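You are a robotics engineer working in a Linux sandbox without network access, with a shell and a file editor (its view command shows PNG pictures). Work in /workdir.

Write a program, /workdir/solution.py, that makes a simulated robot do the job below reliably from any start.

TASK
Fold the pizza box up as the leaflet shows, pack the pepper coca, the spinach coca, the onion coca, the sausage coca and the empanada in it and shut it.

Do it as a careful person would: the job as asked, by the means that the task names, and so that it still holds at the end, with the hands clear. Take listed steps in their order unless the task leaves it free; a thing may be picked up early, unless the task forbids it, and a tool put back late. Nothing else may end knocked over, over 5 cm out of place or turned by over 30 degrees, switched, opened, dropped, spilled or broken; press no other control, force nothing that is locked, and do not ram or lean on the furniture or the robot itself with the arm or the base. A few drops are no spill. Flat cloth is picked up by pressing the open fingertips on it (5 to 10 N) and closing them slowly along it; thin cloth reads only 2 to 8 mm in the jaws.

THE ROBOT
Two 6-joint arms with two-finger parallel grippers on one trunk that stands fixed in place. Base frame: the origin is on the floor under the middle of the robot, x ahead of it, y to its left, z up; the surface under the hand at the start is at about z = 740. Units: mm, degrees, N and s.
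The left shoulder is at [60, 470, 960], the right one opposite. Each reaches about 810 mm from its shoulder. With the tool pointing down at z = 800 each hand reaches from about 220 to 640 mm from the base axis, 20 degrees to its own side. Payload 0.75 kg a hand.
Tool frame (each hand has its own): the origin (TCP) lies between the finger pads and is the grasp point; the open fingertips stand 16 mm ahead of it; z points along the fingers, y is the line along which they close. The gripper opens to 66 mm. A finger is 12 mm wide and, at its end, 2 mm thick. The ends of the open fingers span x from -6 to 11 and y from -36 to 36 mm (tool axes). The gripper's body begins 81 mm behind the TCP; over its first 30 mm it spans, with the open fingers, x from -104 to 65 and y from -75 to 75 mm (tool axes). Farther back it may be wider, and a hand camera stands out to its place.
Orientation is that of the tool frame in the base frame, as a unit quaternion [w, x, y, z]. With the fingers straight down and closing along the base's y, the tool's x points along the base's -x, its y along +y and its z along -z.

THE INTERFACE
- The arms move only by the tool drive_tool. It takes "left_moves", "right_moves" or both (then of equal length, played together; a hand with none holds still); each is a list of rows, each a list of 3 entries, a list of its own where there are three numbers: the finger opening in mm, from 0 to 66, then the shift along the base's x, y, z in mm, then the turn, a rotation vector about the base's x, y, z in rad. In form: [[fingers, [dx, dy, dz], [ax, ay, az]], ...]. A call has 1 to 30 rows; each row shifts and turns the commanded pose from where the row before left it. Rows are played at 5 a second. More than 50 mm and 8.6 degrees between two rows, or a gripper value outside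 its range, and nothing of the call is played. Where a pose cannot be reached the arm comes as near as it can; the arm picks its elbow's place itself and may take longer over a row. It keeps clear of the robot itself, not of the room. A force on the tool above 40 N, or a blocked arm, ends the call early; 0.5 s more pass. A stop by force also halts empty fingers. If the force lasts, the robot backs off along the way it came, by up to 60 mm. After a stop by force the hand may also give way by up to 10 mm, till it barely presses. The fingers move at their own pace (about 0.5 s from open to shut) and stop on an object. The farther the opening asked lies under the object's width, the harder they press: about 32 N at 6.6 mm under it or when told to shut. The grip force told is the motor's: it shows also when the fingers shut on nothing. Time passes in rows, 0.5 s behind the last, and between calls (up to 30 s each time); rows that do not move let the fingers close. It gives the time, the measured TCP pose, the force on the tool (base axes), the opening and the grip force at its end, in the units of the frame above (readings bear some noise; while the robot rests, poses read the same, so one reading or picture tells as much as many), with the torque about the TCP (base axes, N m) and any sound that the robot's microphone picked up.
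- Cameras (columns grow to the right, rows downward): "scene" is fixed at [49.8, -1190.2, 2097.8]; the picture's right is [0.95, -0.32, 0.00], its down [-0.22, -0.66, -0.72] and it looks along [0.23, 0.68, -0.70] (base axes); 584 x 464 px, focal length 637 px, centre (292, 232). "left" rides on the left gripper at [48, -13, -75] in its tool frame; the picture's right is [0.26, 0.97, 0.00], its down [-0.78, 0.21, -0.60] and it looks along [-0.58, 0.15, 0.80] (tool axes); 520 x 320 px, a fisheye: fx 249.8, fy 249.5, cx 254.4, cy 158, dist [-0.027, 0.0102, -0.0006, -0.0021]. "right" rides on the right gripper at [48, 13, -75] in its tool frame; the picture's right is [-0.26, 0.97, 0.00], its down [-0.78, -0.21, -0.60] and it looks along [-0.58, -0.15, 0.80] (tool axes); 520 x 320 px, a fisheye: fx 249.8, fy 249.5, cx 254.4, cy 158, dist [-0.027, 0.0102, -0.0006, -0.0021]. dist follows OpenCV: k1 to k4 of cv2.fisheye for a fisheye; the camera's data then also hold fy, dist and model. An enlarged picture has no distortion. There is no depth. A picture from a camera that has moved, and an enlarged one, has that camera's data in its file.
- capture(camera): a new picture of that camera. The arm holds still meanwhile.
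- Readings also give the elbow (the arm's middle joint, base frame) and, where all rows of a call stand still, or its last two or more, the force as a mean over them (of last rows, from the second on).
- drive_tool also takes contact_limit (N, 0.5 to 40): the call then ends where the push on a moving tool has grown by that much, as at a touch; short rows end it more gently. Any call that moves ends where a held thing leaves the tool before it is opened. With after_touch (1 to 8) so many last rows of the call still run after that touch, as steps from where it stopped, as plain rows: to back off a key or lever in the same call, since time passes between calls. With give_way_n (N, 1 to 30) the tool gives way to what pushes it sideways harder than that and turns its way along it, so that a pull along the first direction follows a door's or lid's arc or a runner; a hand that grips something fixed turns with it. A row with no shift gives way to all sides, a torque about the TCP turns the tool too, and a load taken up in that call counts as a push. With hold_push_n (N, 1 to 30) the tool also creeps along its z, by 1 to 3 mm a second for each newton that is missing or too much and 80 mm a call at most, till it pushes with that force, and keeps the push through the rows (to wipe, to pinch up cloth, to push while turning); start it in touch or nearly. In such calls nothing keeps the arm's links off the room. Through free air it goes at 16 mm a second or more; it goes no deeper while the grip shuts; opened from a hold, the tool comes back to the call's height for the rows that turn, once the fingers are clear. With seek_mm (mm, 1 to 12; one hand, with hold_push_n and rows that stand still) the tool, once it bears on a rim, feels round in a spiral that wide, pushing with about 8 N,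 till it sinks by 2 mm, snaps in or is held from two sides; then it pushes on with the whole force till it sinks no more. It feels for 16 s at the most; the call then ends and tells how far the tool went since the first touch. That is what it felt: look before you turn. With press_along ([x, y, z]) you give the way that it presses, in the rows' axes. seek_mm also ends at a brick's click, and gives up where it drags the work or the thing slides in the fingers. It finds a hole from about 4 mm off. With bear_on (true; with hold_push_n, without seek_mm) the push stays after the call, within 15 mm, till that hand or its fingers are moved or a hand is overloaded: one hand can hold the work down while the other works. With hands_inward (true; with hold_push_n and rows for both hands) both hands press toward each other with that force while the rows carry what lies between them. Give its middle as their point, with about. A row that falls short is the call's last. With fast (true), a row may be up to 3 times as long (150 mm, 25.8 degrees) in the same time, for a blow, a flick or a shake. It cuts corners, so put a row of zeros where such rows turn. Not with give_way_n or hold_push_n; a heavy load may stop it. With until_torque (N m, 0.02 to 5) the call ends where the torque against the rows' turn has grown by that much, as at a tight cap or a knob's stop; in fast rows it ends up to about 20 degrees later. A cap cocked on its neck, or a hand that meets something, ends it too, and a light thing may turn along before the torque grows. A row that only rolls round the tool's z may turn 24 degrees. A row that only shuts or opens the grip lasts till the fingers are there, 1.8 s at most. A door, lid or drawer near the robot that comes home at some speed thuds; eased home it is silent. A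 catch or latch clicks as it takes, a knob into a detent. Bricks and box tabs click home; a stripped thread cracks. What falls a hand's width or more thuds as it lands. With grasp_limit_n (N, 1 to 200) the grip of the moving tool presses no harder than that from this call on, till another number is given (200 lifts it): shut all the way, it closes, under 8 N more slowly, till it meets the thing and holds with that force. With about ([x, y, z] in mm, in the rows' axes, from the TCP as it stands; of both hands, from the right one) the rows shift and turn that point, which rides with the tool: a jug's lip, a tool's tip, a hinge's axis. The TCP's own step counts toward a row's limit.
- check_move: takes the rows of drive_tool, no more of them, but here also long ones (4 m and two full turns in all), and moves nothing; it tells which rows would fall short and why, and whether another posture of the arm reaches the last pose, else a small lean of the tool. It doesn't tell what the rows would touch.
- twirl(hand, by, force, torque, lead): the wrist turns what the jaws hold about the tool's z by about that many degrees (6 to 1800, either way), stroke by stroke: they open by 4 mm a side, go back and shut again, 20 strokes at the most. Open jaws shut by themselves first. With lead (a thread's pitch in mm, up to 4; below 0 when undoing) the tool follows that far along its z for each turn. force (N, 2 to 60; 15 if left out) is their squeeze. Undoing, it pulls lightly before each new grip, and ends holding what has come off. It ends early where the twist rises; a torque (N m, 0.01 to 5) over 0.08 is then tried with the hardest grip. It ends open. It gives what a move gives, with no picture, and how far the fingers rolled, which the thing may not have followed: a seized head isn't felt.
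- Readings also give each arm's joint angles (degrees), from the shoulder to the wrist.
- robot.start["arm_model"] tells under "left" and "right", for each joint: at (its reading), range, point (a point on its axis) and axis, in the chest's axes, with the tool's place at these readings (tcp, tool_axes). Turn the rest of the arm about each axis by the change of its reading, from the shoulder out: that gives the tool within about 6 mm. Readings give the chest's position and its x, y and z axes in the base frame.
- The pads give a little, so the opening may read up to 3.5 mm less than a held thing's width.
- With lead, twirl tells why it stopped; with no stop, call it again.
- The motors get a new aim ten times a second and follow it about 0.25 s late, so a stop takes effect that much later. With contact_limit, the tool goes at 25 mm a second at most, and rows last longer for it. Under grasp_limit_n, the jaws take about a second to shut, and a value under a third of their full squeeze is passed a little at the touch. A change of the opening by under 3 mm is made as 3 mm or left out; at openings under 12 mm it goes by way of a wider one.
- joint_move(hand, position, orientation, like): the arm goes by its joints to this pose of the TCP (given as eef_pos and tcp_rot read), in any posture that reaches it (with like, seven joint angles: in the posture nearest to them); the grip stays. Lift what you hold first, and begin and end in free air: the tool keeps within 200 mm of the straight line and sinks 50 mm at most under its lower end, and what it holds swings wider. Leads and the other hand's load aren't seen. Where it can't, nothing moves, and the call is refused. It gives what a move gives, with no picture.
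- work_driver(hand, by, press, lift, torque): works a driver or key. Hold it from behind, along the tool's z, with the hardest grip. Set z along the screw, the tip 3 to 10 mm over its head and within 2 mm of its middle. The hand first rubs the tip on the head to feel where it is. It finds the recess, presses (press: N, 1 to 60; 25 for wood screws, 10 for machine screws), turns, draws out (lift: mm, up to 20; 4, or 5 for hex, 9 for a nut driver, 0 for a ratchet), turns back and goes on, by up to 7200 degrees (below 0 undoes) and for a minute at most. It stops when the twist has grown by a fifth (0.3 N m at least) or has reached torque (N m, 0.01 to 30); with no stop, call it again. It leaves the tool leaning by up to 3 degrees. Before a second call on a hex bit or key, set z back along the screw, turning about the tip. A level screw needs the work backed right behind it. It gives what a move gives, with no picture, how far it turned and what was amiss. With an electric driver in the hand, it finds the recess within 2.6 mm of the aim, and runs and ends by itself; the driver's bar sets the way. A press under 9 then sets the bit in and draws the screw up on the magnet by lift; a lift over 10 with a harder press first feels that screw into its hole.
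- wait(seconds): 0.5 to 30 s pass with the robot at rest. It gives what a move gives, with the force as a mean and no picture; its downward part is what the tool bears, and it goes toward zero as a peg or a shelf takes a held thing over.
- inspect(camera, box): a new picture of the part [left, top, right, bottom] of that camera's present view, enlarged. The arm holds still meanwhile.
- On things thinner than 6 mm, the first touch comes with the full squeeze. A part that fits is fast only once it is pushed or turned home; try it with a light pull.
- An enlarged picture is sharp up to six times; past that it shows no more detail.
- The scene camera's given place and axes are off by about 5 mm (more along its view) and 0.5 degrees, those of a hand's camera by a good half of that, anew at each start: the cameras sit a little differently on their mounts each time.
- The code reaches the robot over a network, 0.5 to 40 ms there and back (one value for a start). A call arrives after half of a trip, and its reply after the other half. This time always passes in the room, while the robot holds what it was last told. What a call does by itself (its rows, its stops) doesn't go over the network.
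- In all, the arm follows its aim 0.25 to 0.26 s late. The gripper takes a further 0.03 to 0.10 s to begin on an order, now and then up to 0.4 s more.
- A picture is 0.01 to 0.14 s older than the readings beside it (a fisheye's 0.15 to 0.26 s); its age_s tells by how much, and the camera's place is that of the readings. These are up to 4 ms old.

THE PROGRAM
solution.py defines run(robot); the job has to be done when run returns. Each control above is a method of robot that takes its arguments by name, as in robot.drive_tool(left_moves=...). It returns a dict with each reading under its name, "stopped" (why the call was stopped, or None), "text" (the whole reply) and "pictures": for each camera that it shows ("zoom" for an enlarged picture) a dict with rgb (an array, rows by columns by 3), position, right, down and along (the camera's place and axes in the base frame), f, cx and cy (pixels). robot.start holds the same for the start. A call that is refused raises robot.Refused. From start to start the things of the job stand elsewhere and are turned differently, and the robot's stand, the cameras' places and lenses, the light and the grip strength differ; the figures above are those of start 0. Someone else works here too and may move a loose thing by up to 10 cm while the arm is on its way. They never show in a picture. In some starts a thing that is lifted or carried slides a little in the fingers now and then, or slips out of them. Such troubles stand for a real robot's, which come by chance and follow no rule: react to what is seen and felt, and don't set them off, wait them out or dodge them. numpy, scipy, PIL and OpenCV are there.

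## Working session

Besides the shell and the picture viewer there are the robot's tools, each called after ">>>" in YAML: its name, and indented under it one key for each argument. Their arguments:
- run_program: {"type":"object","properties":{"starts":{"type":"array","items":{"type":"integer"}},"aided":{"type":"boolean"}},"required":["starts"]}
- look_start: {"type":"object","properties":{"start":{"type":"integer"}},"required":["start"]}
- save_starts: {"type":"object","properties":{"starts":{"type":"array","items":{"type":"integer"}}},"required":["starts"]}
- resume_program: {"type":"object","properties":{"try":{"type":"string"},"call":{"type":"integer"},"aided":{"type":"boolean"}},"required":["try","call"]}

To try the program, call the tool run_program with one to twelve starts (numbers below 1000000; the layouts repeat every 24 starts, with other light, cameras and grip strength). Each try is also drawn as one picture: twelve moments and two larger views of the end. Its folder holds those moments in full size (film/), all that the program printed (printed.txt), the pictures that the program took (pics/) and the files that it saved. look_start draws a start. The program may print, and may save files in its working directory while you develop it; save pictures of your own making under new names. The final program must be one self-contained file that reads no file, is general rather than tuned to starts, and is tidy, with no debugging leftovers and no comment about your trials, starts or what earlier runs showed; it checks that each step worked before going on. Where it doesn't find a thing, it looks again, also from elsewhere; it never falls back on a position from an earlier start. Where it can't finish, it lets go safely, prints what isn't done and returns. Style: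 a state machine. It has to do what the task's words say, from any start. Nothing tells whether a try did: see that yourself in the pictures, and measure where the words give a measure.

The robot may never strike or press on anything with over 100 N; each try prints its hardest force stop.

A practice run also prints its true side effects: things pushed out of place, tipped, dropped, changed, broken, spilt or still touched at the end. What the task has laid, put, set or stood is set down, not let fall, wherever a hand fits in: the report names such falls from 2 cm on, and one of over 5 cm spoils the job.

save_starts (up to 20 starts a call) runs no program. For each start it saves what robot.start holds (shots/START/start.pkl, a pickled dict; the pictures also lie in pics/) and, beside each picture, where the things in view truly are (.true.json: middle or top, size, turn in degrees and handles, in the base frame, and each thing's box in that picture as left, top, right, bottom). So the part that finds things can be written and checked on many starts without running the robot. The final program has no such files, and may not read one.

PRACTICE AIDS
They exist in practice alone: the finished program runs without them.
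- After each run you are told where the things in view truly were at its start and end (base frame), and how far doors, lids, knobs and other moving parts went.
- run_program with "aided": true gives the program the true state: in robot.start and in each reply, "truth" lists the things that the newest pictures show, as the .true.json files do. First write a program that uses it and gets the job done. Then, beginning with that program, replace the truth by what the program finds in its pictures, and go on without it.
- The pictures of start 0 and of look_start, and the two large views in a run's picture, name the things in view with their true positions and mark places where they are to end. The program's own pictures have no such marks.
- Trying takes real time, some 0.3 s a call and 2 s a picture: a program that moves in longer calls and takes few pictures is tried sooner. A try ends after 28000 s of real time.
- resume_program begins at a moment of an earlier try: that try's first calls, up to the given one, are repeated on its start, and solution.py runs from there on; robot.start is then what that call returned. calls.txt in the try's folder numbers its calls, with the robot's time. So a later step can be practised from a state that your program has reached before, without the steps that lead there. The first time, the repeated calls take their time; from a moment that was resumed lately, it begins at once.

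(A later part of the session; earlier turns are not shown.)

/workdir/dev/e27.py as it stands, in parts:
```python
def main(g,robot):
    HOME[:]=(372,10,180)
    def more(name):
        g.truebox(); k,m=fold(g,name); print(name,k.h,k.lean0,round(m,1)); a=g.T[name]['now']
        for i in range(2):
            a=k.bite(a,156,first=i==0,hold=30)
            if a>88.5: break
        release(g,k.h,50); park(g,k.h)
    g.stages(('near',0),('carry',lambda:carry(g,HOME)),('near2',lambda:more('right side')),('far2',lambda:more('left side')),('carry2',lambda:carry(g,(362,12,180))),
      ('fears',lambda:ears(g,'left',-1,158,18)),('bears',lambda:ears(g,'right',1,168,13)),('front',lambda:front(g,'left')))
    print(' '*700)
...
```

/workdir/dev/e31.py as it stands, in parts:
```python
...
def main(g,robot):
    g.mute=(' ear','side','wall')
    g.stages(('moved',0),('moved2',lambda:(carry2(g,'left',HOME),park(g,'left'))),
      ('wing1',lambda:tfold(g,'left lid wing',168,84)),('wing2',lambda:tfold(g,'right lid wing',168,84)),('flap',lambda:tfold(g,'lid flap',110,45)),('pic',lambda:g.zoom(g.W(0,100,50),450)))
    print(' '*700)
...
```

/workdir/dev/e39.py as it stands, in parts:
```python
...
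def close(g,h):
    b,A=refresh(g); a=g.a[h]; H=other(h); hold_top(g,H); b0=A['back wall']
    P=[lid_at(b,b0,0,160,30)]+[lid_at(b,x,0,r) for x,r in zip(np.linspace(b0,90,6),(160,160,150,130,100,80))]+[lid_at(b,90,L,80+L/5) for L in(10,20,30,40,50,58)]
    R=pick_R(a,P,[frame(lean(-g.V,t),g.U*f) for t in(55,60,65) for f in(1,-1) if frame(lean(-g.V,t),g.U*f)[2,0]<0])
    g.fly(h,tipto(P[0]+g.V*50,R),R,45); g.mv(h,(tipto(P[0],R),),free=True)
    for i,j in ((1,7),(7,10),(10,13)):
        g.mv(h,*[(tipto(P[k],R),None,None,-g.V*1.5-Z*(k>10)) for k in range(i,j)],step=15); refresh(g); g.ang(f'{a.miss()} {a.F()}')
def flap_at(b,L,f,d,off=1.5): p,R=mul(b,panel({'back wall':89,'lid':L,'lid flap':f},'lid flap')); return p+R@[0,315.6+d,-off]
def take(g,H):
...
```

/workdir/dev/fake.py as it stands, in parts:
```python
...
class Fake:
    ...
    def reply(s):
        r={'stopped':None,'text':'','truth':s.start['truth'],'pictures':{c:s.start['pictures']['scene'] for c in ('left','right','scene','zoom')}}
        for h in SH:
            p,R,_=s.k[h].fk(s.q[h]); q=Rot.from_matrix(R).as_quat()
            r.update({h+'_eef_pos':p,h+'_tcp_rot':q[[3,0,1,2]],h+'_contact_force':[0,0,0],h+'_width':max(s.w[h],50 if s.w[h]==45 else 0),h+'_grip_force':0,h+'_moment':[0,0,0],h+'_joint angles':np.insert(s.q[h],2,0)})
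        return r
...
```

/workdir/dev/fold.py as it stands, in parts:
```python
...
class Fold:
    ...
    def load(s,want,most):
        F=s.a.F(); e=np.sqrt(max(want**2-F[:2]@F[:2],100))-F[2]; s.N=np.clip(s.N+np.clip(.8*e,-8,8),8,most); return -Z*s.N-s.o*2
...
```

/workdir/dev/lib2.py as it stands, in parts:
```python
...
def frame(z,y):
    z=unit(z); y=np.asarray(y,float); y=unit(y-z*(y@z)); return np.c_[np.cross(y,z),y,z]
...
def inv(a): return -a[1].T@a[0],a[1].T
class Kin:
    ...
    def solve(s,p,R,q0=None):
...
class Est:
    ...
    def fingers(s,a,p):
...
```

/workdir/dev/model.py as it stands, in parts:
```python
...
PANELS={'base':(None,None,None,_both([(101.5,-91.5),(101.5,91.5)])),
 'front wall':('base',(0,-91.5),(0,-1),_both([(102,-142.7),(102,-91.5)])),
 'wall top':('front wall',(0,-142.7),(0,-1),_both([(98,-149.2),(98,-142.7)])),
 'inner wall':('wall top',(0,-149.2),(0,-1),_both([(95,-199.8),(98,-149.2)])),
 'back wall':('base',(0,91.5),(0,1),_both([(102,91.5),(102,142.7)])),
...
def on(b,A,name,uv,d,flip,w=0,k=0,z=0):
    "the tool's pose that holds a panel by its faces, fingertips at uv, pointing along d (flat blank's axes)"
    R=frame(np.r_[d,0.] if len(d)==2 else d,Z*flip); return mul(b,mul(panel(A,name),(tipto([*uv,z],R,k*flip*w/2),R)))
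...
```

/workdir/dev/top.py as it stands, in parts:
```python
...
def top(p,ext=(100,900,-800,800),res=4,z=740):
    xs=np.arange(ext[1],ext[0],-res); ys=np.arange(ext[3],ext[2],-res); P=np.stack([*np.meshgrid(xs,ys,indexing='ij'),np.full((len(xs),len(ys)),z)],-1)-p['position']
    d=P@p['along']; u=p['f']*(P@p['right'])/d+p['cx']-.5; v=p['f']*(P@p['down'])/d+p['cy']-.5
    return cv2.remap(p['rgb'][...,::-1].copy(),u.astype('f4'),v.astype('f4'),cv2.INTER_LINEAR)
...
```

View /workdir/view/m.png

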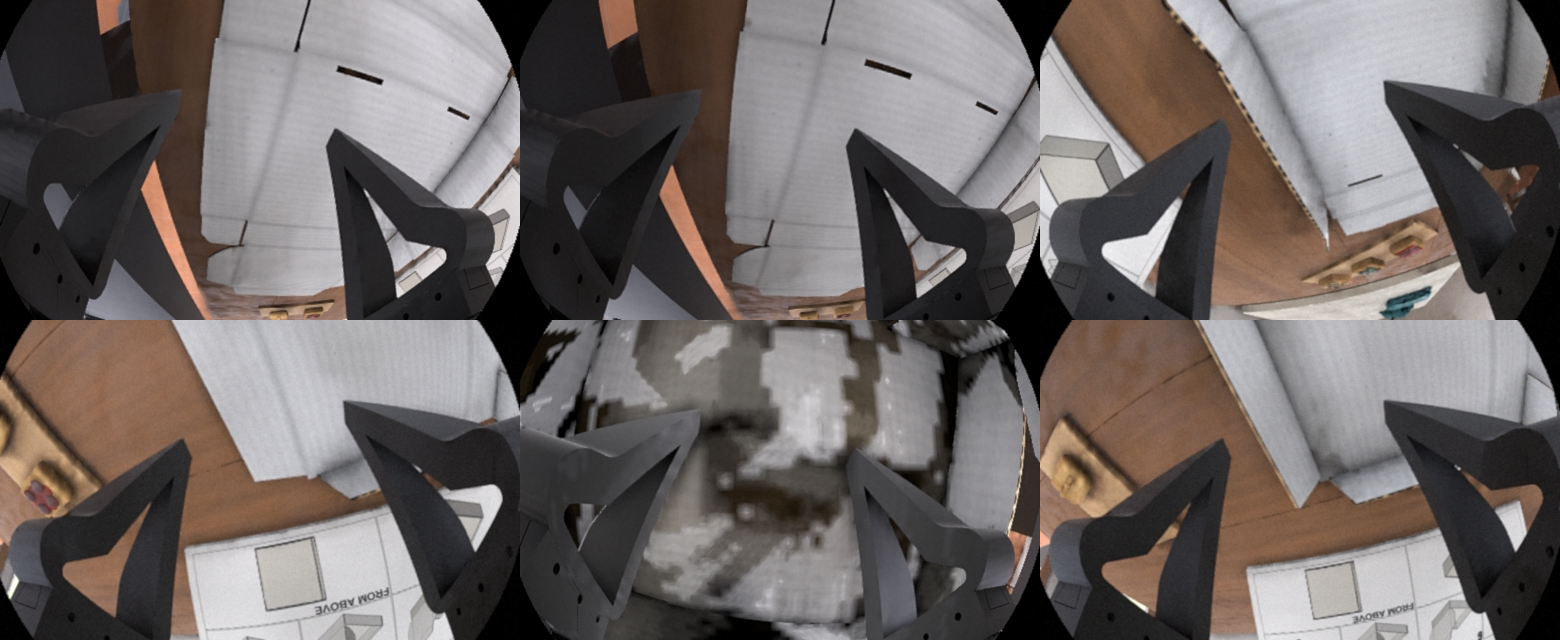

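```bash
mkdir -p /workdir/src && cd /workdir/src && cat > a_math.py <<'E'
"""Folds a pizza box from its flat blank, packs five pastries in it and shuts it.

The hand cameras keep track of the box's place and of the angle of each crease, and of how far the arms
truly are from their readings. A state machine picks each next step from what they see.
Units: mm, degrees, N. Poses are 4 x 4 matrices.
"""
from collections import namedtuple
from itertools import product

import cv2
import numpy as np
from scipy import ndimage
from scipy.spatial import cKDTree
from scipy.spatial.transform import Rotation

X, Y, Z = np.eye(3)
NO_FORCE = np.zeros(3)
TABLE = 740.0
FINGERTIP = 16.0


class Stopped(Exception):
    """A move ended early."""


class Stuck(Exception):
    """The job cannot go on."""


# ---------------------------------------------------------------- geometry

def sin(degrees):
    return np.sin(np.radians(degrees))


def cos(degrees):
    return np.cos(np.radians(degrees))


def bearing(y, x):
    return np.degrees(np.arctan2(y, x))


def wrapped(degrees):
    return (degrees + 180) % 360 - 180


def length(v):
    return np.linalg.norm(v, axis=-1)


def unit(v):
    v = np.asarray(v, float)
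    return v / (length(v)[..., None] + 1e-12)


def capped(v, most):
    return v * min(1, most / (length(v) + 1e-9))


def turn(axis, degrees=1.0):
    return cv2.Rodrigues(np.radians(degrees) * np.asarray(axis, float))[0]


def pose(place=(0, 0, 0), rotation=np.eye(3)):
    T = np.eye(4)
    T[:3, :3], T[:3, 3] = rotation, place
    return T


def planar(places, z=TABLE):
    """The poses of things that lie at (x, y, yaw)."""
    x, y, yaw = np.moveaxis(np.asarray(places, float), -1, 0)
    T = np.tile(np.eye(4), np.shape(x) + (1, 1))
    T[..., 0, 0], T[..., 0, 1], T[..., 1, 0], T[..., 1, 1] = cos(yaw), -sin(yaw), sin(yaw), cos(yaw)
    T[..., 0, 3], T[..., 1, 3], T[..., 2, 3] = x, y, z
    return T


def inverse(T):
    return np.linalg.inv(T)


def placed(T, points):
    """Points, or one point, carried by a pose or by each of many."""
    points = np.asarray(points, float)
    origin = T[..., :3, 3] if points.ndim == 1 else T[..., None, :3, 3]
    return points @ np.swapaxes(T[..., :3, :3], -1, -2) + origin


def difference(a, b):
    """The shift and the turn (a rotation vector in degrees) that take pose b to pose a."""
    return np.r_[a[:3, 3] - b[:3, 3], np.degrees(Rotation.from_matrix(a[:3, :3] @ b[:3, :3].T).as_rotvec())]


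def nudged(T, change):
    return pose(T[:3, 3] + change[:3], turn(change[3:]) @ T[:3, :3])


def shifted(T, shift):
    return pose(T[:3, 3] + shift, T[:3, :3])


def backed(T, distance):
    """A tool pose drawn back along its fingers."""
    return shifted(T, -distance * T[:3, 2])


def swing(point, axis, degrees):
    R = turn(axis, degrees)
    return pose(point - R @ point, R)


def lean(toward, degrees):
    """Straight down, tipped toward a level direction."""
    return unit(toward) * sin(degrees) - Z * cos(degrees)


def attitude(along, closing):
    """The tool's rotation with the fingers along one direction and closing along another."""
    z = unit(along)
    y = unit(closing - z * (closing @ z))
    return np.c_[np.cross(y, z), y, z]


def tip_at(point, R, y=0.0, x=2.5):
    """The tool's pose that puts the spot (x, y) of its fingertips' plane at a point."""
    return pose(point - R @ [x, y, FINGERTIP], R)


def grid(*axes):
    return np.stack(np.meshgrid(*axes, indexing="ij"), -1).reshape(-1, len(axes)).astype(float)
E
cat > b_card.py <<'E'


# ---------------------------------------------------------------- the box
# Its frame: the origin on the table under the middle of the base, u across the box, v from the front to
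# the lid. Each panel is given as it lies in the flat blank, with a point of its crease and the way out.

Panel = namedtuple("Panel", "parent crease out outline")
THICKNESS = 3.0
WALL = 51.2
SIDES = ("right side", "left side")
FRONT_EARS = ("right front ear", "left front ear")
BACK_EARS = ("right back ear", "left back ear")
WINGS = ("right lid wing", "left lid wing")
FRONT_CHAIN = ("front wall", "wall top", "inner wall")
FLAP = "lid flap"


def blank_panels():
    def strip(parent, v0, v1, half0, half1):
        outline = np.array([(half0, v0), (half1, v1), (-half1, v1), (-half0, v0)])
        return Panel(parent, Y * v0, Y * np.sign(v1 - v0), outline)

    panels = {
        "base": strip(None, -91.5, 91.5, 101.5, 101.5),
        "front wall": strip("base", -91.5, -142.7, 102, 102),
        "wall top": strip("front wall", -142.7, -149.2, 98, 98),
        "inner wall": strip("wall top", -149.2, -199.8, 98, 95),
        "back wall": strip("base", 91.5, 142.7, 102, 102),
        "lid": strip("back wall", 142.7, 315.6, 97, 97),
        FLAP: strip("lid", 315.6, 357.6, 92, 80)}
    side = np.array([(101.5, -88.2), (152.7, -88.2), (152.7, 88.2), (101.5, 88.2)])
    ear = np.array([(104.5, 88.2), (150.9, 88.2), (150.9, 127), (141, 146.8), (104.5, 146.8)])
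    wing = np.array([(97, 149), (108, 152), (116, 159), (124, 169), (132, 182), (139, 196), (139, 292.5), (97, 308)])
    for k, u in enumerate((1, -1)):
        panels[SIDES[k]] = Panel("base", X * u * 101.5, X * u, side * [u, 1])
        panels[WINGS[k]] = Panel("lid", np.array([u * 97, 245, 0.0]), X * u, wing * [u, 1])
        for names, v in ((FRONT_EARS, -1), (BACK_EARS, 1)):
            panels[names[k]] = Panel(SIDES[k], np.array([u * 101.5, v * 88.2, 0]), Y * v, ear * [u, v])
    return panels


PANELS = blank_panels()
CREASES = list(PANELS)[1:]
SLOTS = [np.array([(37, -87), (74, -87), (74, -83), (37, -83)]) * [u, 1.0] for u in (1, -1)]


def panel_poses(angles):
    """For each panel the pose that takes it from the flat blank's middle plane to where it is folded."""
    poses = {"base": pose(Z * THICKNESS / 2)}
    for name in CREASES:
        panel = PANELS[name]
        poses[name] = poses[panel.parent] @ swing(panel.crease, np.cross(panel.out, Z), angles.get(name, 0))
    return poses


def hangs_on(name, crease):
    return name is not None and (name == crease or hangs_on(PANELS[name].parent, crease))


def filled(outline, spacing=8):
    """Points all over a flat panel."""
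    corners = outline.astype(np.float32)
    inner = [p for p in grid(*map(np.arange, corners.min(0), corners.max(0), (spacing, spacing)))
             if cv2.pointPolygonTest(corners, tuple(p), False) > 0]
    rim = [np.linspace(a, b, int(length(a - b) / 5) + 2) for a, b in zip(outline, np.roll(outline, 1, 0))]
    return np.pad(np.vstack(inner + rim), ((0, 0), (0, 1)))


PANEL_POINTS = {name: filled(panel.outline) for name, panel in PANELS.items()}


def card_points(angles, but=()):
    return np.vstack([placed(T, PANEL_POINTS[name]) for name, T in panel_poses(angles).items() if name not in but])


def card_corners(angles):
    return np.vstack([placed(T, np.pad(PANELS[name].outline, ((0, 0), (0, 1))))
                      for name, T in panel_poses(angles).items()])


def springback(bent):
    """Where a crease comes to rest after it was bent this far."""
    return np.maximum(0.63 * bent - 10.5, 0)


class Solid:
    """The box as slabs with white faces and brown cut edges, to tell which edges a camera can see."""
    BROWN, WHITE, PRINTED = 0, 1, 2
    MOST_FACES = 10

    def __init__(self):
        slabs = [(name, panel.outline, THICKNESS / 2, False) for name, panel in PANELS.items()]
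        slabs += [("base", slot, THICKNESS / 2 + 0.05, True) for slot in SLOTS]
        self.owners = [list(PANELS).index(slab[0]) for slab in slabs]
        self.planes = np.tile([0, 0, 1, -1e4], (len(slabs), self.MOST_FACES, 1))
        self.colours = np.zeros(self.planes.shape[:2], int)
        samples = []
        for k, (name, outline, half, is_hole) in enumerate(slabs):
            self.planes[k, :2] = [0, 0, 1, -half], [0, 0, -1, -half]
            if not is_hole:
                self.colours[k, :2] = self.WHITE, self.PRINTED if name == "lid" else self.WHITE
            corners = np.pad(outline, ((0, 0), (0, 1)))
            for face, (a, b) in enumerate(zip(corners, np.roll(corners, 1, 0)), 2):
                normal = unit(np.cross(b - a, Z))
                normal *= np.sign(normal @ (a - corners.mean(0)))
                self.planes[k, face] = np.r_[normal, -normal @ a]
                creased = not is_hole and self.is_crease(name, a, b)
                self.colours[k, face] = self.WHITE if creased else self.BROWN
                count = int(length(b - a) / 6) + 1
                for share, z in product((np.arange(count) + 0.5) / count, (half,) if is_hole else (half, -half)):
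                    samples.append((a + (b - a) * share + Z * z, unit(b - a), self.owners[k], 1.5 if creased else 0.25))
        self.points, self.tangents, self.panels, self.doubt = map(np.array, zip(*samples))
        self.turns_with = np.array([[hangs_on(name, crease) for crease in CREASES] for name in PANELS])

    @staticmethod
    def is_crease(name, a, b):
        return any(abs((np.array([a, b]) - panel.crease) @ panel.out).max() < 0.1
                   for other, panel in PANELS.items() if name in (other, panel.parent))

    def cast(self, poses, origin, rays):
        """The colour that each ray meets, and how far away."""
        planes = (self.planes @ inverse(poses[self.owners])).astype(np.float32)
        height = planes[..., :3] @ origin.astype(np.float32) + planes[..., 3]
        slope = (rays.astype(np.float32) @ planes[..., :3].reshape(-1, 3).T).reshape((len(rays),) + height.shape)
        slope[slope == 0] = 1e-9
        reach = -height / slope
        entry = np.where(slope < 0, reach, 0)
        near, far = entry.max(2), np.where(slope > 0, reach, 1e6).min(2)
        near[(near >= far) | (near <= 0)] = 1e6
        each, slab = np.arange(len(rays)), near.argmin(1)
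        depth = near[each, slab]
        return np.where(depth < 1e6, self.colours[slab, entry[each, slab].argmax(1)], self.BROWN), depth

    def edges(self, angles, origin, pixel, among=slice(None)):
        """The visible borders of white card: points, directions away from the white, and which samples."""
        poses = np.array(list(panel_poses(angles).values()))
        index = np.arange(len(self.points))[among]
        T = poses[self.panels[index]]
        points = np.einsum("nij,nj->ni", T[:, :3, :3], self.points[index]) + T[:, :3, 3]
        rays = unit(points - origin)
        across = np.cross(rays, np.einsum("nij,nj->ni", T[:, :3, :3], self.tangents[index]))
        keep = (self.cast(poses, origin, rays)[1] > length(points - origin) - 0.8) & (length(across) > 0.3)
        index, points, rays, across = index[keep], points[keep], rays[keep], unit(across[keep])
        before, after = (self.cast(poses, origin, rays + across * pixel * side)[0] for side in (-0.6, 0.6))
        keep = before + after == self.WHITE
        return points[keep], (across * (before - after)[:, None])[keep], index[keep]

    @staticmethod
    def crease_axes(angles):
        poses = panel_poses(angles)
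        return (np.array([placed(poses[name], PANELS[name].crease) for name in CREASES]),
                np.array([poses[name][:3, :3] @ np.cross(PANELS[name].out, Z) for name in CREASES]))


SOLID = Solid()
E
cat > c_arm.py <<'E'


# ---------------------------------------------------------------- the arms

UPPER_ARM, FOREARM, HAND, ELBOW_CRANK = 305.86, 300.0, 199.7, 11.236
JOINT_FRICTION = np.array([0.1, 0.68, 0.3, 0.2, 0.28, 0.2])
JOINT_STIFFNESS = np.array([900, 5000, 4000, 200, 1300, 180.0])
OPEN = 66.0
DOWN = np.diag([-1.0, 1.0, -1.0])

Step = namedtuple("Step", "pose width force", defaults=(None, None, None))
Drive = namedtuple("Drive", "command aim lag width force")
STILL = Step()
RELAX = Step(force=NO_FORCE)


def block_points(*spans, spacing=14):
    points = grid(*[np.linspace(a, b, int((b - a) / spacing) + 2) for a, b in spans])
    return points[((points == points.min(0)) | (points == points.max(0))).any(1)]


def finger_points(width, side):
    """One wedge-shaped finger, in the tool's frame."""
    points = []
    for depth in np.linspace(0, 97, 14):
        taper = min(depth, 60) * 0.36
        for x, y in product(np.linspace(-4 - taper, 8 + taper, 4), (max(0, depth - 25) * 0.1, 2 + taper)):
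            points.append((x, side * (width / 2 + y), FINGERTIP - depth))
    return np.array(points)


HAND_BLOCKS = [block_points((-22, 22), (-75, 75), (-111, -81)), block_points((36, 62), (-25, 25), (-88, -63)),
               block_points((-104, -40), (-21, 21), (-150, -95)), block_points((-35, 33), (-28, 28), (-215, -81))]
HAND_CORNERS = np.vstack([grid((-22, 22), (-75, 75), (-111, -81)), grid((-104, -40), (-21, 21), (-150, -95)),
                          grid((62,), (-25, 25), (-88, -63)), grid((0,), (0,), (-215,))])
FINGER_CORNERS = np.vstack([grid((2.5,), (-35, 35), (FINGERTIP,)), grid((-15, 19), (-46, 46), (-14,)),
                            grid((-26, 30), (-57, 57), (-44,))])


def hand_parts(T, width):
    return [placed(T, part) for part in (finger_points(width, 1), finger_points(width, -1), *HAND_BLOCKS)]


class Linkage:
    """The kinematics of one arm: yaw, shoulder and elbow, then a roll, pitch, roll wrist."""

    def __init__(self, shoulder):
        self.shoulder = np.array(shoulder, float)

    def forward(self, q):
        """The tool's pose, and the points and axes of the joints."""
        upper = turn(Z, q[0]) @ turn(Y, q[1] + ELBOW_CRANK)
        fore = upper @ turn(Y, q[2] - ELBOW_CRANK)
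        rolled = fore @ turn(Z, q[3])
        R = rolled @ turn(Y, q[4]) @ turn(Z, q[5])
        elbow = self.shoulder + UPPER_ARM * upper[:, 2]
        wrist = elbow + FOREARM * fore[:, 2]
        return (pose(wrist + HAND * R[:, 2], R), np.array([self.shoulder, self.shoulder, elbow, wrist, wrist, wrist]),
                np.array([Z, upper[:, 1], upper[:, 1], fore[:, 2], rolled[:, 1], R[:, 2]]))

    def pose(self, q):
        return self.forward(q)[0]

    def tip_jacobian(self, q):
        """The fingertips' shift for each radian of each joint."""
        T, points, axes = self.forward(q)
        return np.cross(axes, placed(T, Z * FINGERTIP) - points).T

    def joints(self, T):
        """The joint angles for a pose, or for each of many. Out of reach, the elbow is straight."""
        wrist = T[..., :3, 3] - HAND * T[..., :3, 2] - self.shoulder
        out, up = length(wrist[..., :2]), wrist[..., 2]
        stretch = (out ** 2 + up ** 2 - UPPER_ARM ** 2 - FOREARM ** 2) / (2 * UPPER_ARM * FOREARM)
        bend = np.degrees(np.arccos(np.clip(stretch, -1, 1)))
        yaw = bearing(wrist[..., 1], wrist[..., 0])
        tilt = bearing(out, up) - bearing(FOREARM * sin(bend), UPPER_ARM + FOREARM * cos(bend))
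        c, s, cy, sy = (v[..., None] for v in (cos(tilt + bend), sin(tilt + bend), cos(yaw), sin(yaw)))
        ahead, y = cy * T[..., 0, :3] + sy * T[..., 1, :3], cy * T[..., 1, :3] - sy * T[..., 0, :3]
        x, z = c * ahead - s * T[..., 2, :3], s * ahead + c * T[..., 2, :3]
        pitch = np.degrees(np.arccos(np.clip(z[..., 2], -1, 1)))
        return np.stack([yaw, tilt - ELBOW_CRANK, bend + ELBOW_CRANK, bearing(y[..., 2], x[..., 2]), pitch,
                         bearing(z[..., 1], -z[..., 0])], -1)

    def joints_near(self, T, near):
        q = self.joints(T)
        both = near + wrapped(np.array([q, q * [1, 1, 1, 1, -1, 1] + [0, 0, 0, 180, 0, 180]]) - near)
        return both[abs(both - near).sum(1).argmin()]

    def parts(self, T, width):
        """Points on the fingers, the hand and the forearm."""
        elbow, wrist = self.forward(self.joints(T))[1][2:4]
        R = attitude(wrist - elbow, Z)
        ring = [32 * (R[:, 0] * cos(a) + R[:, 1] * sin(a)) for a in range(0, 360, 45)]
        forearm = np.linspace(elbow, wrist + 15 * R[:, 2], 14)[:, None] + ring
        return hand_parts(T, width) + [forearm.reshape(-1, 3)]


class Arm:
    """One soft arm. Poses given to it are true ones: it allows for its offsets, friction and give."""

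    def __init__(self, rig, name):
        self.rig, self.name = rig, name
        self.side = 1 if name == "left" else -1
        self.linkage = Linkage((60, 470 * self.side, 960))
        self.drive = Drive(self.read_pose(), self.read_joints(), np.zeros(6), self.width, NO_FORCE)
        self.bias = np.zeros(6)
        self.fixed_lag = None

    def reading(self, what):
        return self.rig.reply[f"{self.name}_{what}"]

    def read_pose(self):
        return pose(self.reading("eef_pos"), Rotation.from_quat(np.roll(self.reading("tcp_rot"), -1)).as_matrix())

    def read_joints(self):
        return self.linkage.joints(self.read_pose())

    @property
    def width(self):
        return float(np.clip(self.reading("width"), 0, OPEN))

    @property
    def felt(self):
        return np.array(self.reading("contact_force"))

    @property
    def offsets(self):
        return self.rig.tracker.offsets(self)

    @property
    def pose(self):
        return self.linkage.pose(self.read_joints() + self.offsets)

    @property
    def aim(self):
        return self.linkage.pose(self.drive.aim + self.offsets)

    @property
    def other(self):
        return self.rig.arms[self is self.rig.arms[0]]

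    def outward(self, point):
        return unit((point - self.linkage.shoulder) * [1, 1, 0])

    def natural(self, point, tipped=0.0):
        """The rotation in which the arm reaches for a point with its wrist unrolled."""
        out = self.outward(point)
        return attitude(lean(out, tipped), np.cross(Z, out))

    def cloud(self, steps):
        return np.vstack([part for T, width in steps for part in self.linkage.parts(T, width)])

    def ease(self, paths):
        """How far the joints stay from their limits along each path of poses; below 0 it cannot be played."""
        q = self.linkage.joints(paths) - self.offsets
        rolls = abs(np.unwrap(q[..., [3, 5]], period=360, axis=-2)).max(-1)
        return np.min([(67 - q[..., 1]) / 5, (q[..., 2] - 22) / 8, (150 - q[..., 2]) / 8, (q[..., 4] - 14) / 8,
                       (120 - q[..., 4]) / 5, (165 - rolls) / 10], axis=(0, -1))

    def miss(self):
        """How far the fingertips are from where they should be."""
        return placed(self.aim, Z * FINGERTIP) - placed(self.pose, Z * FINGERTIP)

    def force_to_arrive(self, axes=3, most=14.0):
        """The push that makes up for that miss; with two axes, only its level part."""
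        J = self.linkage.tip_jacobian(self.read_joints())[:axes]
        give = np.radians(J / JOINT_STIFFNESS) @ J.T + 0.15 * np.eye(axes)
        force = self.drive.force.copy()
        force[:axes] = capped(force[:axes] + 0.85 * np.linalg.solve(give, self.miss()[:axes]), most)
        return force

    def fix_lag(self, start, end):
        """Keep the allowance for friction steady through a move in touch, so that the push does not jump."""
        self.fixed_lag = 0.85 * np.clip(wrapped(self.linkage.joints(end) - self.linkage.joints(start)), -1, 1)

    def plan(self, steps, pace, spin):
        """The drive's state after each row on the way through these steps."""
        offsets, (_, q, lag, width, force) = self.offsets, self.drive
        here, states = self.aim, []
        for step in steps:
            goal = here if step.pose is None else step.pose
            push = force if step.force is None else step.force
            width = width if step.width is None else float(np.clip(step.width, 0, OPEN))
            way = difference(goal, here)
            count = int(np.ceil(max(length(way[:3]) / pace, length(way[3:]) / spin, length(push - force) / 5, 1) - 1e-6))
            for share in np.arange(1, count + 1) / count:
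                last, q = q, self.linkage.joints_near(nudged(here, way * share), q + offsets) - offsets
                lag = np.clip(lag + (q - last) / 0.06, -1, 1) if self.fixed_lag is None else self.fixed_lag
                now = force + (push - force) * share
                lead = JOINT_FRICTION * lag + now @ self.linkage.tip_jacobian(q) / JOINT_STIFFNESS
                states.append(Drive(nudged(self.linkage.pose(q + lead), self.bias), q, lag, width, now))
            here, force = goal, push
        return states

    def learn_bias(self):
        """In free air: take in how far from its command the arm has come to rest."""
        q = self.read_joints()
        rest = self.linkage.pose(q + JOINT_FRICTION * self.drive.lag)
        self.drive, self.bias = self.drive._replace(aim=q), difference(self.drive.command, rest)
        if length(self.bias[3:]) > 6:
            self.drive, self.bias = self.drive._replace(command=rest), np.zeros(6)

    def take_stop(self):
        """After a stop the command lies where the tool has got to."""
        here = self.read_pose()
        self.drive = Drive(here, self.linkage.joints(nudged(here, -self.bias)), np.zeros(6), self.drive.width, NO_FORCE)
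        self.fixed_lag = None

    def take_shortfall(self):
        lead = difference(self.drive.command, self.linkage.pose(self.drive.aim))
        self.drive = self.drive._replace(command=nudged(self.read_pose(), lead), aim=self.read_joints())

    def route(self, goal, width=None, height=0.0):
        """Steps that rise, cross over while the joints turn the way their ranges allow, and come down."""
        start = self.aim
        q0, q1 = self.drive.aim + self.offsets, self.linkage.joints(goal)
        level = max(start[2, 3], goal[2, 3], height)
        shares = np.linspace(0, 1, int(abs(q1 - q0).max() / 20) + 2)[0 if level > start[2, 3] + 3 else 1:]
        places = [np.r_[start[:2, 3] + (goal - start)[:2, 3] * share, level] for share in shares]
        steps = [Step(pose(place, self.linkage.pose(q0 + (q1 - q0) * share)[:3, :3]), width if share else None)
                 for place, share in zip(places, shares)]
        return steps + [Step(goal, width)]

    def move(self, *steps, **options):
        self.rig.move({self: steps}, **options)

    def glide(self, *steps, pace=45):
        self.move(*steps, pace=pace, spin=8, free=True)
E
cat > d_vision.py <<'E'


# ---------------------------------------------------------------- seeing the box

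def sample(image, pixels):
    return ndimage.map_coordinates(image, [pixels[..., 1], pixels[..., 0]], order=1, mode="nearest")


def parabola_peak(profiles, index):
    """The fraction by which each profile's peak lies beside its highest sample."""
    a, b, c = (profiles[np.arange(len(index)), index + k] for k in (-1, 0, 1))
    return np.clip(0.5 * (a - c) / np.minimum(a - 2 * b + c, -1e-6), -1, 1)


class Picture:
    """A picture with its lens, and a mask of where it shows the room and not the robot."""

    def __init__(self, data):
        self.rgb = np.asarray(data["rgb"])
        self.lens = {key: data.get(key) for key in ("f", "fy", "cx", "cy", "dist")}
        self.fisheye = data.get("model") == "fisheye"
        left, _, right = np.linalg.svd(np.c_[data["right"], data["down"], data["along"]])
        self.pose = pose(data["position"], left @ right)
        self.pixel = 1 / data["f"]
        self.clear = np.zeros(self.rgb.shape[:2], np.uint8)
        self.clear[3:-3, 3:-3] = 1
        if self.fisheye:
            rows, columns = np.indices(self.clear.shape)
            self.clear[np.hypot(columns - data["cx"], rows - data["cy"]) > 245] = 0
        smooth = cv2.GaussianBlur(self.rgb.astype(np.float32), (0, 0), 0.6)
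        self.white = np.maximum(smooth[..., 2] - 0.45 * smooth[..., 0], 0)
        self.scale = cv2.dilate(self.white, np.ones((7, 7), np.uint8)) + 0.3 * np.percentile(self.white, 95) + 3

    def project(self, points):
        """The pixels of points given in the camera's frame."""
        lens = self.lens
        if self.fisheye:
            radius = length(points[..., :2]) + 1e-9
            angle = np.minimum(np.arctan2(radius, points[..., 2]), 1.4)
            gain = angle * np.polyval([*lens["dist"][::-1], 1], angle ** 2) / radius
        else:
            gain = 1 / np.maximum(points[..., 2], 1e-3)
        focal = [lens["f"], lens["fy"] or lens["f"]]
        return points[..., :2] * gain[..., None] * focal + [lens["cx"] - 0.5, lens["cy"] - 0.5]

    def cells(self, pixels):
        """The nearest row and column, held within the picture."""
        columns, rows = np.moveaxis(np.clip(np.rint(pixels), 0, np.array(self.clear.shape[::-1]) - 1).astype(int), -1, 0)
        return rows, columns

    def shows(self, pixels):
        return self.clear[self.cells(pixels)] > 0

    def hide(self, parts):
        for part in parts:
            points = placed(inverse(self.pose), part)
            points = points[points[:, 2] > 0.2 * length(points)]
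            if len(points) > 2:
                hull = cv2.convexHull(np.rint(self.project(points)).astype(np.int32))
                cv2.fillConvexPoly(self.clear, hull, 0)
                cv2.polylines(self.clear, [hull], True, 0, 5)

    def edge_maps(self, slack):
        """For twelve directions, how surely the white ends that way within some pixels."""
        gx, gy = (cv2.Sobel(self.white, cv2.CV_32F, *order) / (4 * self.scale) for order in ((1, 0), (0, 1)))
        strength = np.clip((np.hypot(gx, gy) - 0.08) / 0.17, 0, 1) * self.clear
        way = bearing(-gy, -gx)
        disc = cv2.getStructuringElement(cv2.MORPH_ELLIPSE, (2 * slack - 1,) * 2)
        return np.array([cv2.GaussianBlur(cv2.dilate(strength * (abs(wrapped(way - 30 * k)) < 27), disc), (0, 0), slack / 2)
                         for k in range(12)])

    def find_edges(self, rays, across, reach):
        """How many pixels beside each ray the white ends, and whether it does so clearly."""
        steps = np.arange(-reach - 1.5, reach + 1.6, 0.5)
        pixels = self.project(rays[:, None] + across[:, None] * (steps * self.pixel)[:, None])
        white = sample(self.white, pixels)
        drop = (white[:, :-4] - white[:, 4:]) / sample(self.scale, pixels[:, len(steps) // 2, None]).clip(self.scale.min() * 2)
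        steps, inner = steps[2:-2], drop[:, 1:-1]
        peaks = (inner >= drop[:, :-2]) & (inner > drop[:, 2:]) & (inner > 0.13) & self.shows(pixels[:, 3:-3])
        best = (peaks * np.minimum(inner, 0.35) / (1 + (steps[1:-1] / reach) ** 2 * 2)).argmax(1)
        return steps[best + 1] + 0.5 * parabola_peak(drop, best + 1), peaks.any(1)


def finger_lines(width):
    """Points on the fingertips' outlines, the way along each line, and a point inside that finger."""
    a, b = np.array([7.7, width / 2, FINGERTIP]), np.array([-2.6, width / 2, FINGERTIP])
    lines = ((a + Y, np.array([0.2, 0.46, -1]) * 18, 8), (a, b - a, 6), (b, np.array([-0.32, 0.09, -1]) * 25, 8))
    one = np.array([(start + way * share, unit(way), (2.5, width / 2 + 2, 6))
                    for start, way, count in lines for share in np.linspace(0.2, 0.85, count)])
    return np.moveaxis(np.r_[one, one * [1, -1, 1]], 1, 0)


class Tracker:
    """A Kalman filter over each arm's joint offsets and camera mount, the box's place and its creases."""
    PLACE, ANGLES = slice(24, 27), slice(27, 27 + len(CREASES))
    SIZE = 27 + len(CREASES)
    PICTURE_DOUBT = np.r_[[0.4] * 3, [0.1] * 3, [0.4] * len(CREASES)]

    def __init__(self):
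        self.x = np.zeros(self.SIZE)
        arm = [1.2, 1, 1, 2.5, 2, 1.5] + [3] * 3 + [0.3] * 3
        self.P = np.diag(np.array(arm * 2 + [300, 300, 90] + [0.2] * len(CREASES)) ** 2)

    @staticmethod
    def first(arm):
        return 0 if arm.name == "left" else 12

    def offsets(self, arm):
        return self.x[self.first(arm):][:6]

    @property
    def place(self):
        return self.x[self.PLACE].copy()

    @property
    def angles(self):
        return dict(zip(CREASES, self.x[self.ANGLES]))

    @property
    def doubts(self):
        return dict(zip(CREASES, np.sqrt(np.diag(self.P))[self.ANGLES]))

    @property
    def place_doubt(self):
        return np.sqrt(np.diag(self.P))[self.PLACE]

    def assume(self, index, value, doubt):
        self.P[index, :] = self.P[:, index] = 0
        self.x[index], self.P[index, index] = value, doubt ** 2

    def assume_place(self, place, mm, degrees):
        for index, value, doubt in zip(range(24, 27), place, (mm, mm, degrees)):
            self.assume(index, value, doubt)

    def assume_angle(self, crease, angle, doubt):
        self.assume(27 + CREASES.index(crease), angle, doubt)

    def loosen(self, mm, degrees, creases=(), by=0.0):
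        """The box may have moved by about so much, and some of its creases too."""
        doubt = np.r_[np.zeros(24), mm, mm, degrees, [by * (name in creases) for name in CREASES]]
        self.P += np.diag(doubt ** 2)

    def mount(self, arm, picture, x):
        return nudged(inverse(arm.read_pose()) @ picture.pose, x[self.first(arm) + 6:][:6])

    def camera(self, arm, picture, x):
        return arm.linkage.pose(arm.read_joints() + x[self.first(arm):][:6]) @ self.mount(arm, picture, x)

    def fit_fingers(self, arm, picture):
        """Find where the camera sits on the hand from the outlines of the fingertips."""
        span = slice(self.first(arm) + 6, self.first(arm) + 12)
        mount = self.mount(arm, picture, self.x)
        spread = self.P[span, span] + np.diag([0.25] * 3 + [0.06] * 3) ** 2
        points, along, inside = finger_lines(arm.width)
        image = cv2.GaussianBlur(picture.rgb.astype(np.float32).max(2), (0, 0), 0.7)

        def outline(change):
            at, ahead, within = picture.project(placed(inverse(nudged(mount, change)), [points, points + along, inside]))
            normal = unit((ahead - at)[:, ::-1] * [1, -1])
            return at, normal * np.sign(((at - within) * normal).sum(1))[:, None]

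        change = np.zeros(6)
        if spread[0, 0] > 2:
            slides, logarithm, tries = grid(range(-26, 27), range(-26, 27))[:, None], np.log(image + 10), []
            for depth in np.arange(-7.5, 8, 2.5):
                at, normal = outline(np.r_[mount[:3, 2] * depth, 0, 0, 0])
                rise = sample(logarithm, at + slides + normal * 1.5) - sample(logarithm, at + slides - normal * 1.5)
                score = np.clip(rise, -0.5, 0.6).sum(1)
                tries.append((score.max(), *(-slides[score.argmax(), 0] * (105 - depth) * picture.pixel), depth))
            change[:3] = mount[:3, :3] @ max(tries)[1:]
        for reach in (4, 3, 2, 2):
            at, normal = outline(change)
            steps = np.arange(-reach - 1, reach + 1.1, 0.5)
            profile = sample(image, at[:, None] + normal[:, None] * steps[:, None])
            rise = profile[:, 2:] - profile[:, :-2]
            best = rise[:, 1:-1].argmax(1) + 1
            error, clear = steps[best + 1] + 0.5 * parabola_peak(rise, best), rise[np.arange(len(at)), best] > 10
            J = np.stack([((outline(change + 0.1 * e)[0] - at) * normal).sum(1) / 0.1 for e in np.eye(6)], 1)
            weight = clear / (1 + (3 * error / reach) ** 2) ** 2 / 0.6 ** 2
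            information = J.T @ (J * weight[:, None]) + inverse(spread)
            change += np.linalg.solve(information, J.T @ (weight * error) - inverse(spread) @ change)
        if (clear & (abs(error) < 1)).sum() > 24:
            gain = self.P[:, span] @ inverse(spread)
            self.x = self.x + gain @ change
            self.P = self.P - gain @ (spread - inverse(information)) @ gain.T

    def fit_box(self, arm, picture):
        """Match the box's model to a picture. Tells whether it fitted."""
        fit = BoxFit(self, arm, picture)
        fit.search_place()
        fit.refine((4, 3) if self.P[self.first(arm) + 3, self.first(arm) + 3] < 1 else (12, 12, 9, 6, 4, 3))
        fit.search_angles()
        fit.refine((4, 3, 2, 2))
        if fit.matched < 40 or fit.matched < 0.5 * fit.expected:
            return False
        self.x, self.P = fit.x[:self.SIZE], inverse(fit.information)[:self.SIZE, :self.SIZE]
        return True


class BoxFit:
    """One picture's match: a coarse search for the place and for doubtful creases, then a fine fit of all."""

    def __init__(self, tracker, arm, picture):
        self.tracker, self.arm, self.picture = tracker, arm, picture
        self.prior = np.r_[tracker.x, np.zeros(len(tracker.PICTURE_DOUBT))]
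        self.x = self.prior.copy()
        self.spread = np.diag(np.r_[np.zeros(tracker.SIZE), tracker.PICTURE_DOUBT ** 2])
        self.spread[:tracker.SIZE, :tracker.SIZE] = tracker.P
        self.information = inverse(self.spread)
        self.open = np.array([doubt > 2.5 for doubt in tracker.doubts.values()])
        self.matched = self.expected = 0

    def camera(self, x):
        """The camera's pose in the box's frame."""
        T = inverse(planar(x[Tracker.PLACE])) @ self.tracker.camera(self.arm, self.picture, x)
        return nudged(T, x[Tracker.SIZE:][:6])

    def angles(self):
        return dict(zip(CREASES, self.x[Tracker.ANGLES] + self.x[Tracker.SIZE + 6:]))

    def sensitivity(self):
        """How the camera's pose and the creases change with the state."""
        G, here, first = np.zeros((6 + len(CREASES), len(self.x))), self.camera(self.x), Tracker.first(self.arm)
        for k in (*range(first, first + 12), 24, 25, 26):
            G[:6, k] = difference(self.camera(self.x + 0.05 * np.eye(len(self.x))[k]), here) / 0.05
        G[6:, Tracker.ANGLES], G[:, Tracker.SIZE:] = np.eye(len(CREASES)), np.eye(len(G))
        return G

    def settled(self):
        """The samples that hang on no crease whose angle is still open."""
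        return ~SOLID.turns_with[:, self.open].any(1)[SOLID.panels]

    def support(self, maps, camera, points, across):
        """How well the picture bears out each edge point, seen from a camera or from each of many."""
        view = inverse(camera)
        at = self.picture.project(placed(view, points))
        way = self.picture.project(placed(view, points + across)) - at
        heading = np.rint(bearing(way[..., 1], way[..., 0]) / 30).astype(int) % 12
        return (maps[(heading, *self.picture.cells(at))] - 0.3) * self.picture.shows(at)

    def search_place(self):
        camera = self.camera(self.x)
        G = self.sensitivity()[:6]
        doubt = np.sqrt(np.diag(G @ self.spread @ G.T))
        mm, degrees = self.tracker.place_doubt[:2].max() + doubt[3:5].max() * camera[2, 3] / 57, doubt[5]
        points, across, _ = SOLID.edges(self.angles(), camera[:3, 3], self.picture.pixel, self.settled())
        if len(points) < 20:
            return
        pick = np.linspace(0, len(points) - 1, min(len(points), 160)).astype(int)
        best = np.zeros(3)
        reach = np.clip(3 * np.array([mm, mm, degrees]), [4, 4, 1.5], [110, 110, 24])
        for _ in range(2):
            slack = int(np.clip(reach[0] / 9 / (camera[2, 3] * self.picture.pixel), 2, 8))
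            moves = best + grid(*(np.linspace(-r, r, n) for r, n in zip(reach, (17, 17, 11))))
            score = self.support(self.picture.edge_maps(slack), inverse(planar(moves, 0)) @ camera, points[pick], across[pick])
            best = moves[(score.sum(1) - 0.5 * ((moves / [mm + 1, mm + 1, degrees + 0.5]) ** 2).sum(1)).argmax()]
            reach = reach / 4
            if slack == 2:
                break
        self.x[Tracker.PLACE] += np.r_[(planar(self.x[Tracker.PLACE])[:2, :2] @ best[:2]), best[2]]

    def search_angles(self):
        maps, camera = self.picture.edge_maps(2), self.camera(self.x)
        for k in np.flatnonzero(self.open):
            name, index = CREASES[k], 27 + k
            self.open[k] = False
            among = SOLID.turns_with[SOLID.panels, k] & self.settled()
            doubt = np.sqrt(self.spread[index, index])
            tries = np.arange(-3 * doubt, 3 * doubt + 1, 0.7 if name in ("back wall", "lid") else 1.5)
            tries = tries[abs(self.prior[index] + tries - 65) < 125]
            scores = np.array([self.support(maps, camera, *SOLID.edges(
                {**self.angles(), name: self.prior[index] + off}, camera[:3, 3], self.picture.pixel, among)[:2]).sum()
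                for off in tries])
            ranks = scores - 0.5 * (tries / doubt) ** 2
            best = ranks.argmax()
            rivals = ranks[abs(tries - tries[best]) > 12]
            if among.any() and scores[best] > 2 and ranks[best] > rivals.max(initial=-9) + 1:
                self.x[index] = self.prior[index] + tries[best]
            else:
                self.open[k] = True

    def refine(self, reaches):
        for reach in reaches:
            camera, angles, picture = self.camera(self.x), self.angles(), self.picture
            points, across, index = SOLID.edges(angles, camera[:3, 3], picture.pixel, self.settled())
            keep = picture.shows(picture.project(placed(inverse(camera), points)))
            points, across, index = points[keep], across[keep], index[keep]
            sight = points - camera[:3, 3]
            span = length(sight) * picture.pixel
            error, found = picture.find_edges(unit(sight) @ camera[:3, :3], across @ camera[:3, :3], reach)
            hinges, axes = SOLID.crease_axes(angles)
            lever = (np.cross(axes, points[:, None] - hinges) * across[:, None]).sum(2) * SOLID.turns_with[SOLID.panels[index]]
            J = np.c_[-across, -np.radians(np.cross(sight, across)), np.radians(lever)] / span[:, None] @ self.sensitivity()
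            doubt = 0.5 ** 2 + (SOLID.doubt[index] / span) ** 2
            change, slack = np.zeros(len(self.x)), inverse(self.spread)
            for scale in (reach / 2, reach / 3):
                weight = found / (1 + (error - J @ change) ** 2 / (scale ** 2 + doubt)) ** 2 / doubt / max(4, scale ** 2)
                self.information = J.T @ (J * weight[:, None]) + slack
                change = np.linalg.solve(self.information, J.T @ (weight * error) - slack @ (self.x - self.prior))
            self.x += change
            self.matched, self.expected = (found & ((error - J @ change) ** 2 < 1 + doubt)).sum(), len(points)
E
cd ..; python3 -c "
import numpy, scipy, cv2, sys; print(numpy.__version__, scipy.__version__, cv2.__version__, sys.version)
import pickle; d=pickle.load(open('shots/0/start.pkl','rb')); m=d['arm_model']; print(m['left']['range']); print(m['right']['range']); print({k:(v if k!='rgb' else v.shape) for k,v in d['pictures']['left'].items()}); print([k for k in d])"
```

```text
2.3.5 1.16.1 4.12.0 3.13.15 (main, Aug  5 2026, 12:25:43) [GCC 15.3.0]
[[-175.0, 175.0], [-104.0, 70.0], [0.0, 0.0], [2.0, 178.0], [-175.0, 175.0], [-105.0, 126.0], [-175.0, 175.0]]
[[-175.0, 175.0], [-104.0, 70.0], [0.0, 0.0], [2.0, 178.0], [-175.0, 175.0], [-105.0, 126.0], [-175.0, 175.0]]
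{'position': array([ 286.5,  280. , 1125.7]), 'right': array([-0.2527,  0.9674,  0.0121]), 'down': array([0.7829, 0.1971, 0.59  ]), 'along': array([ 0.5685,  0.1585, -0.8073]), 'f': 249.8, 'cx': 254.4, 'cy': 158.0, 'fy': 249.5, 'dist': array([-0.027 ,  0.0102, -0.0006, -0.0021]), 'model': 'fisheye', 'age_s': 0.209, 'rgb': (320, 520, 3)}
['stopped', 'text', 'time', 'left_eef_pos', 'left_tcp_rot', 'left_contact_force', 'left_moment', 'left_width', 'left_grip_force', 'left_joint angles', 'left_elbow', 'right_eef_pos', 'right_tcp_rot', 'right_contact_force', 'right_moment', 'right_width', 'right_grip_force', 'right_joint angles', 'right_elbow', 'chest position', 'chest axes', 'pictures', 'arm_model']
```

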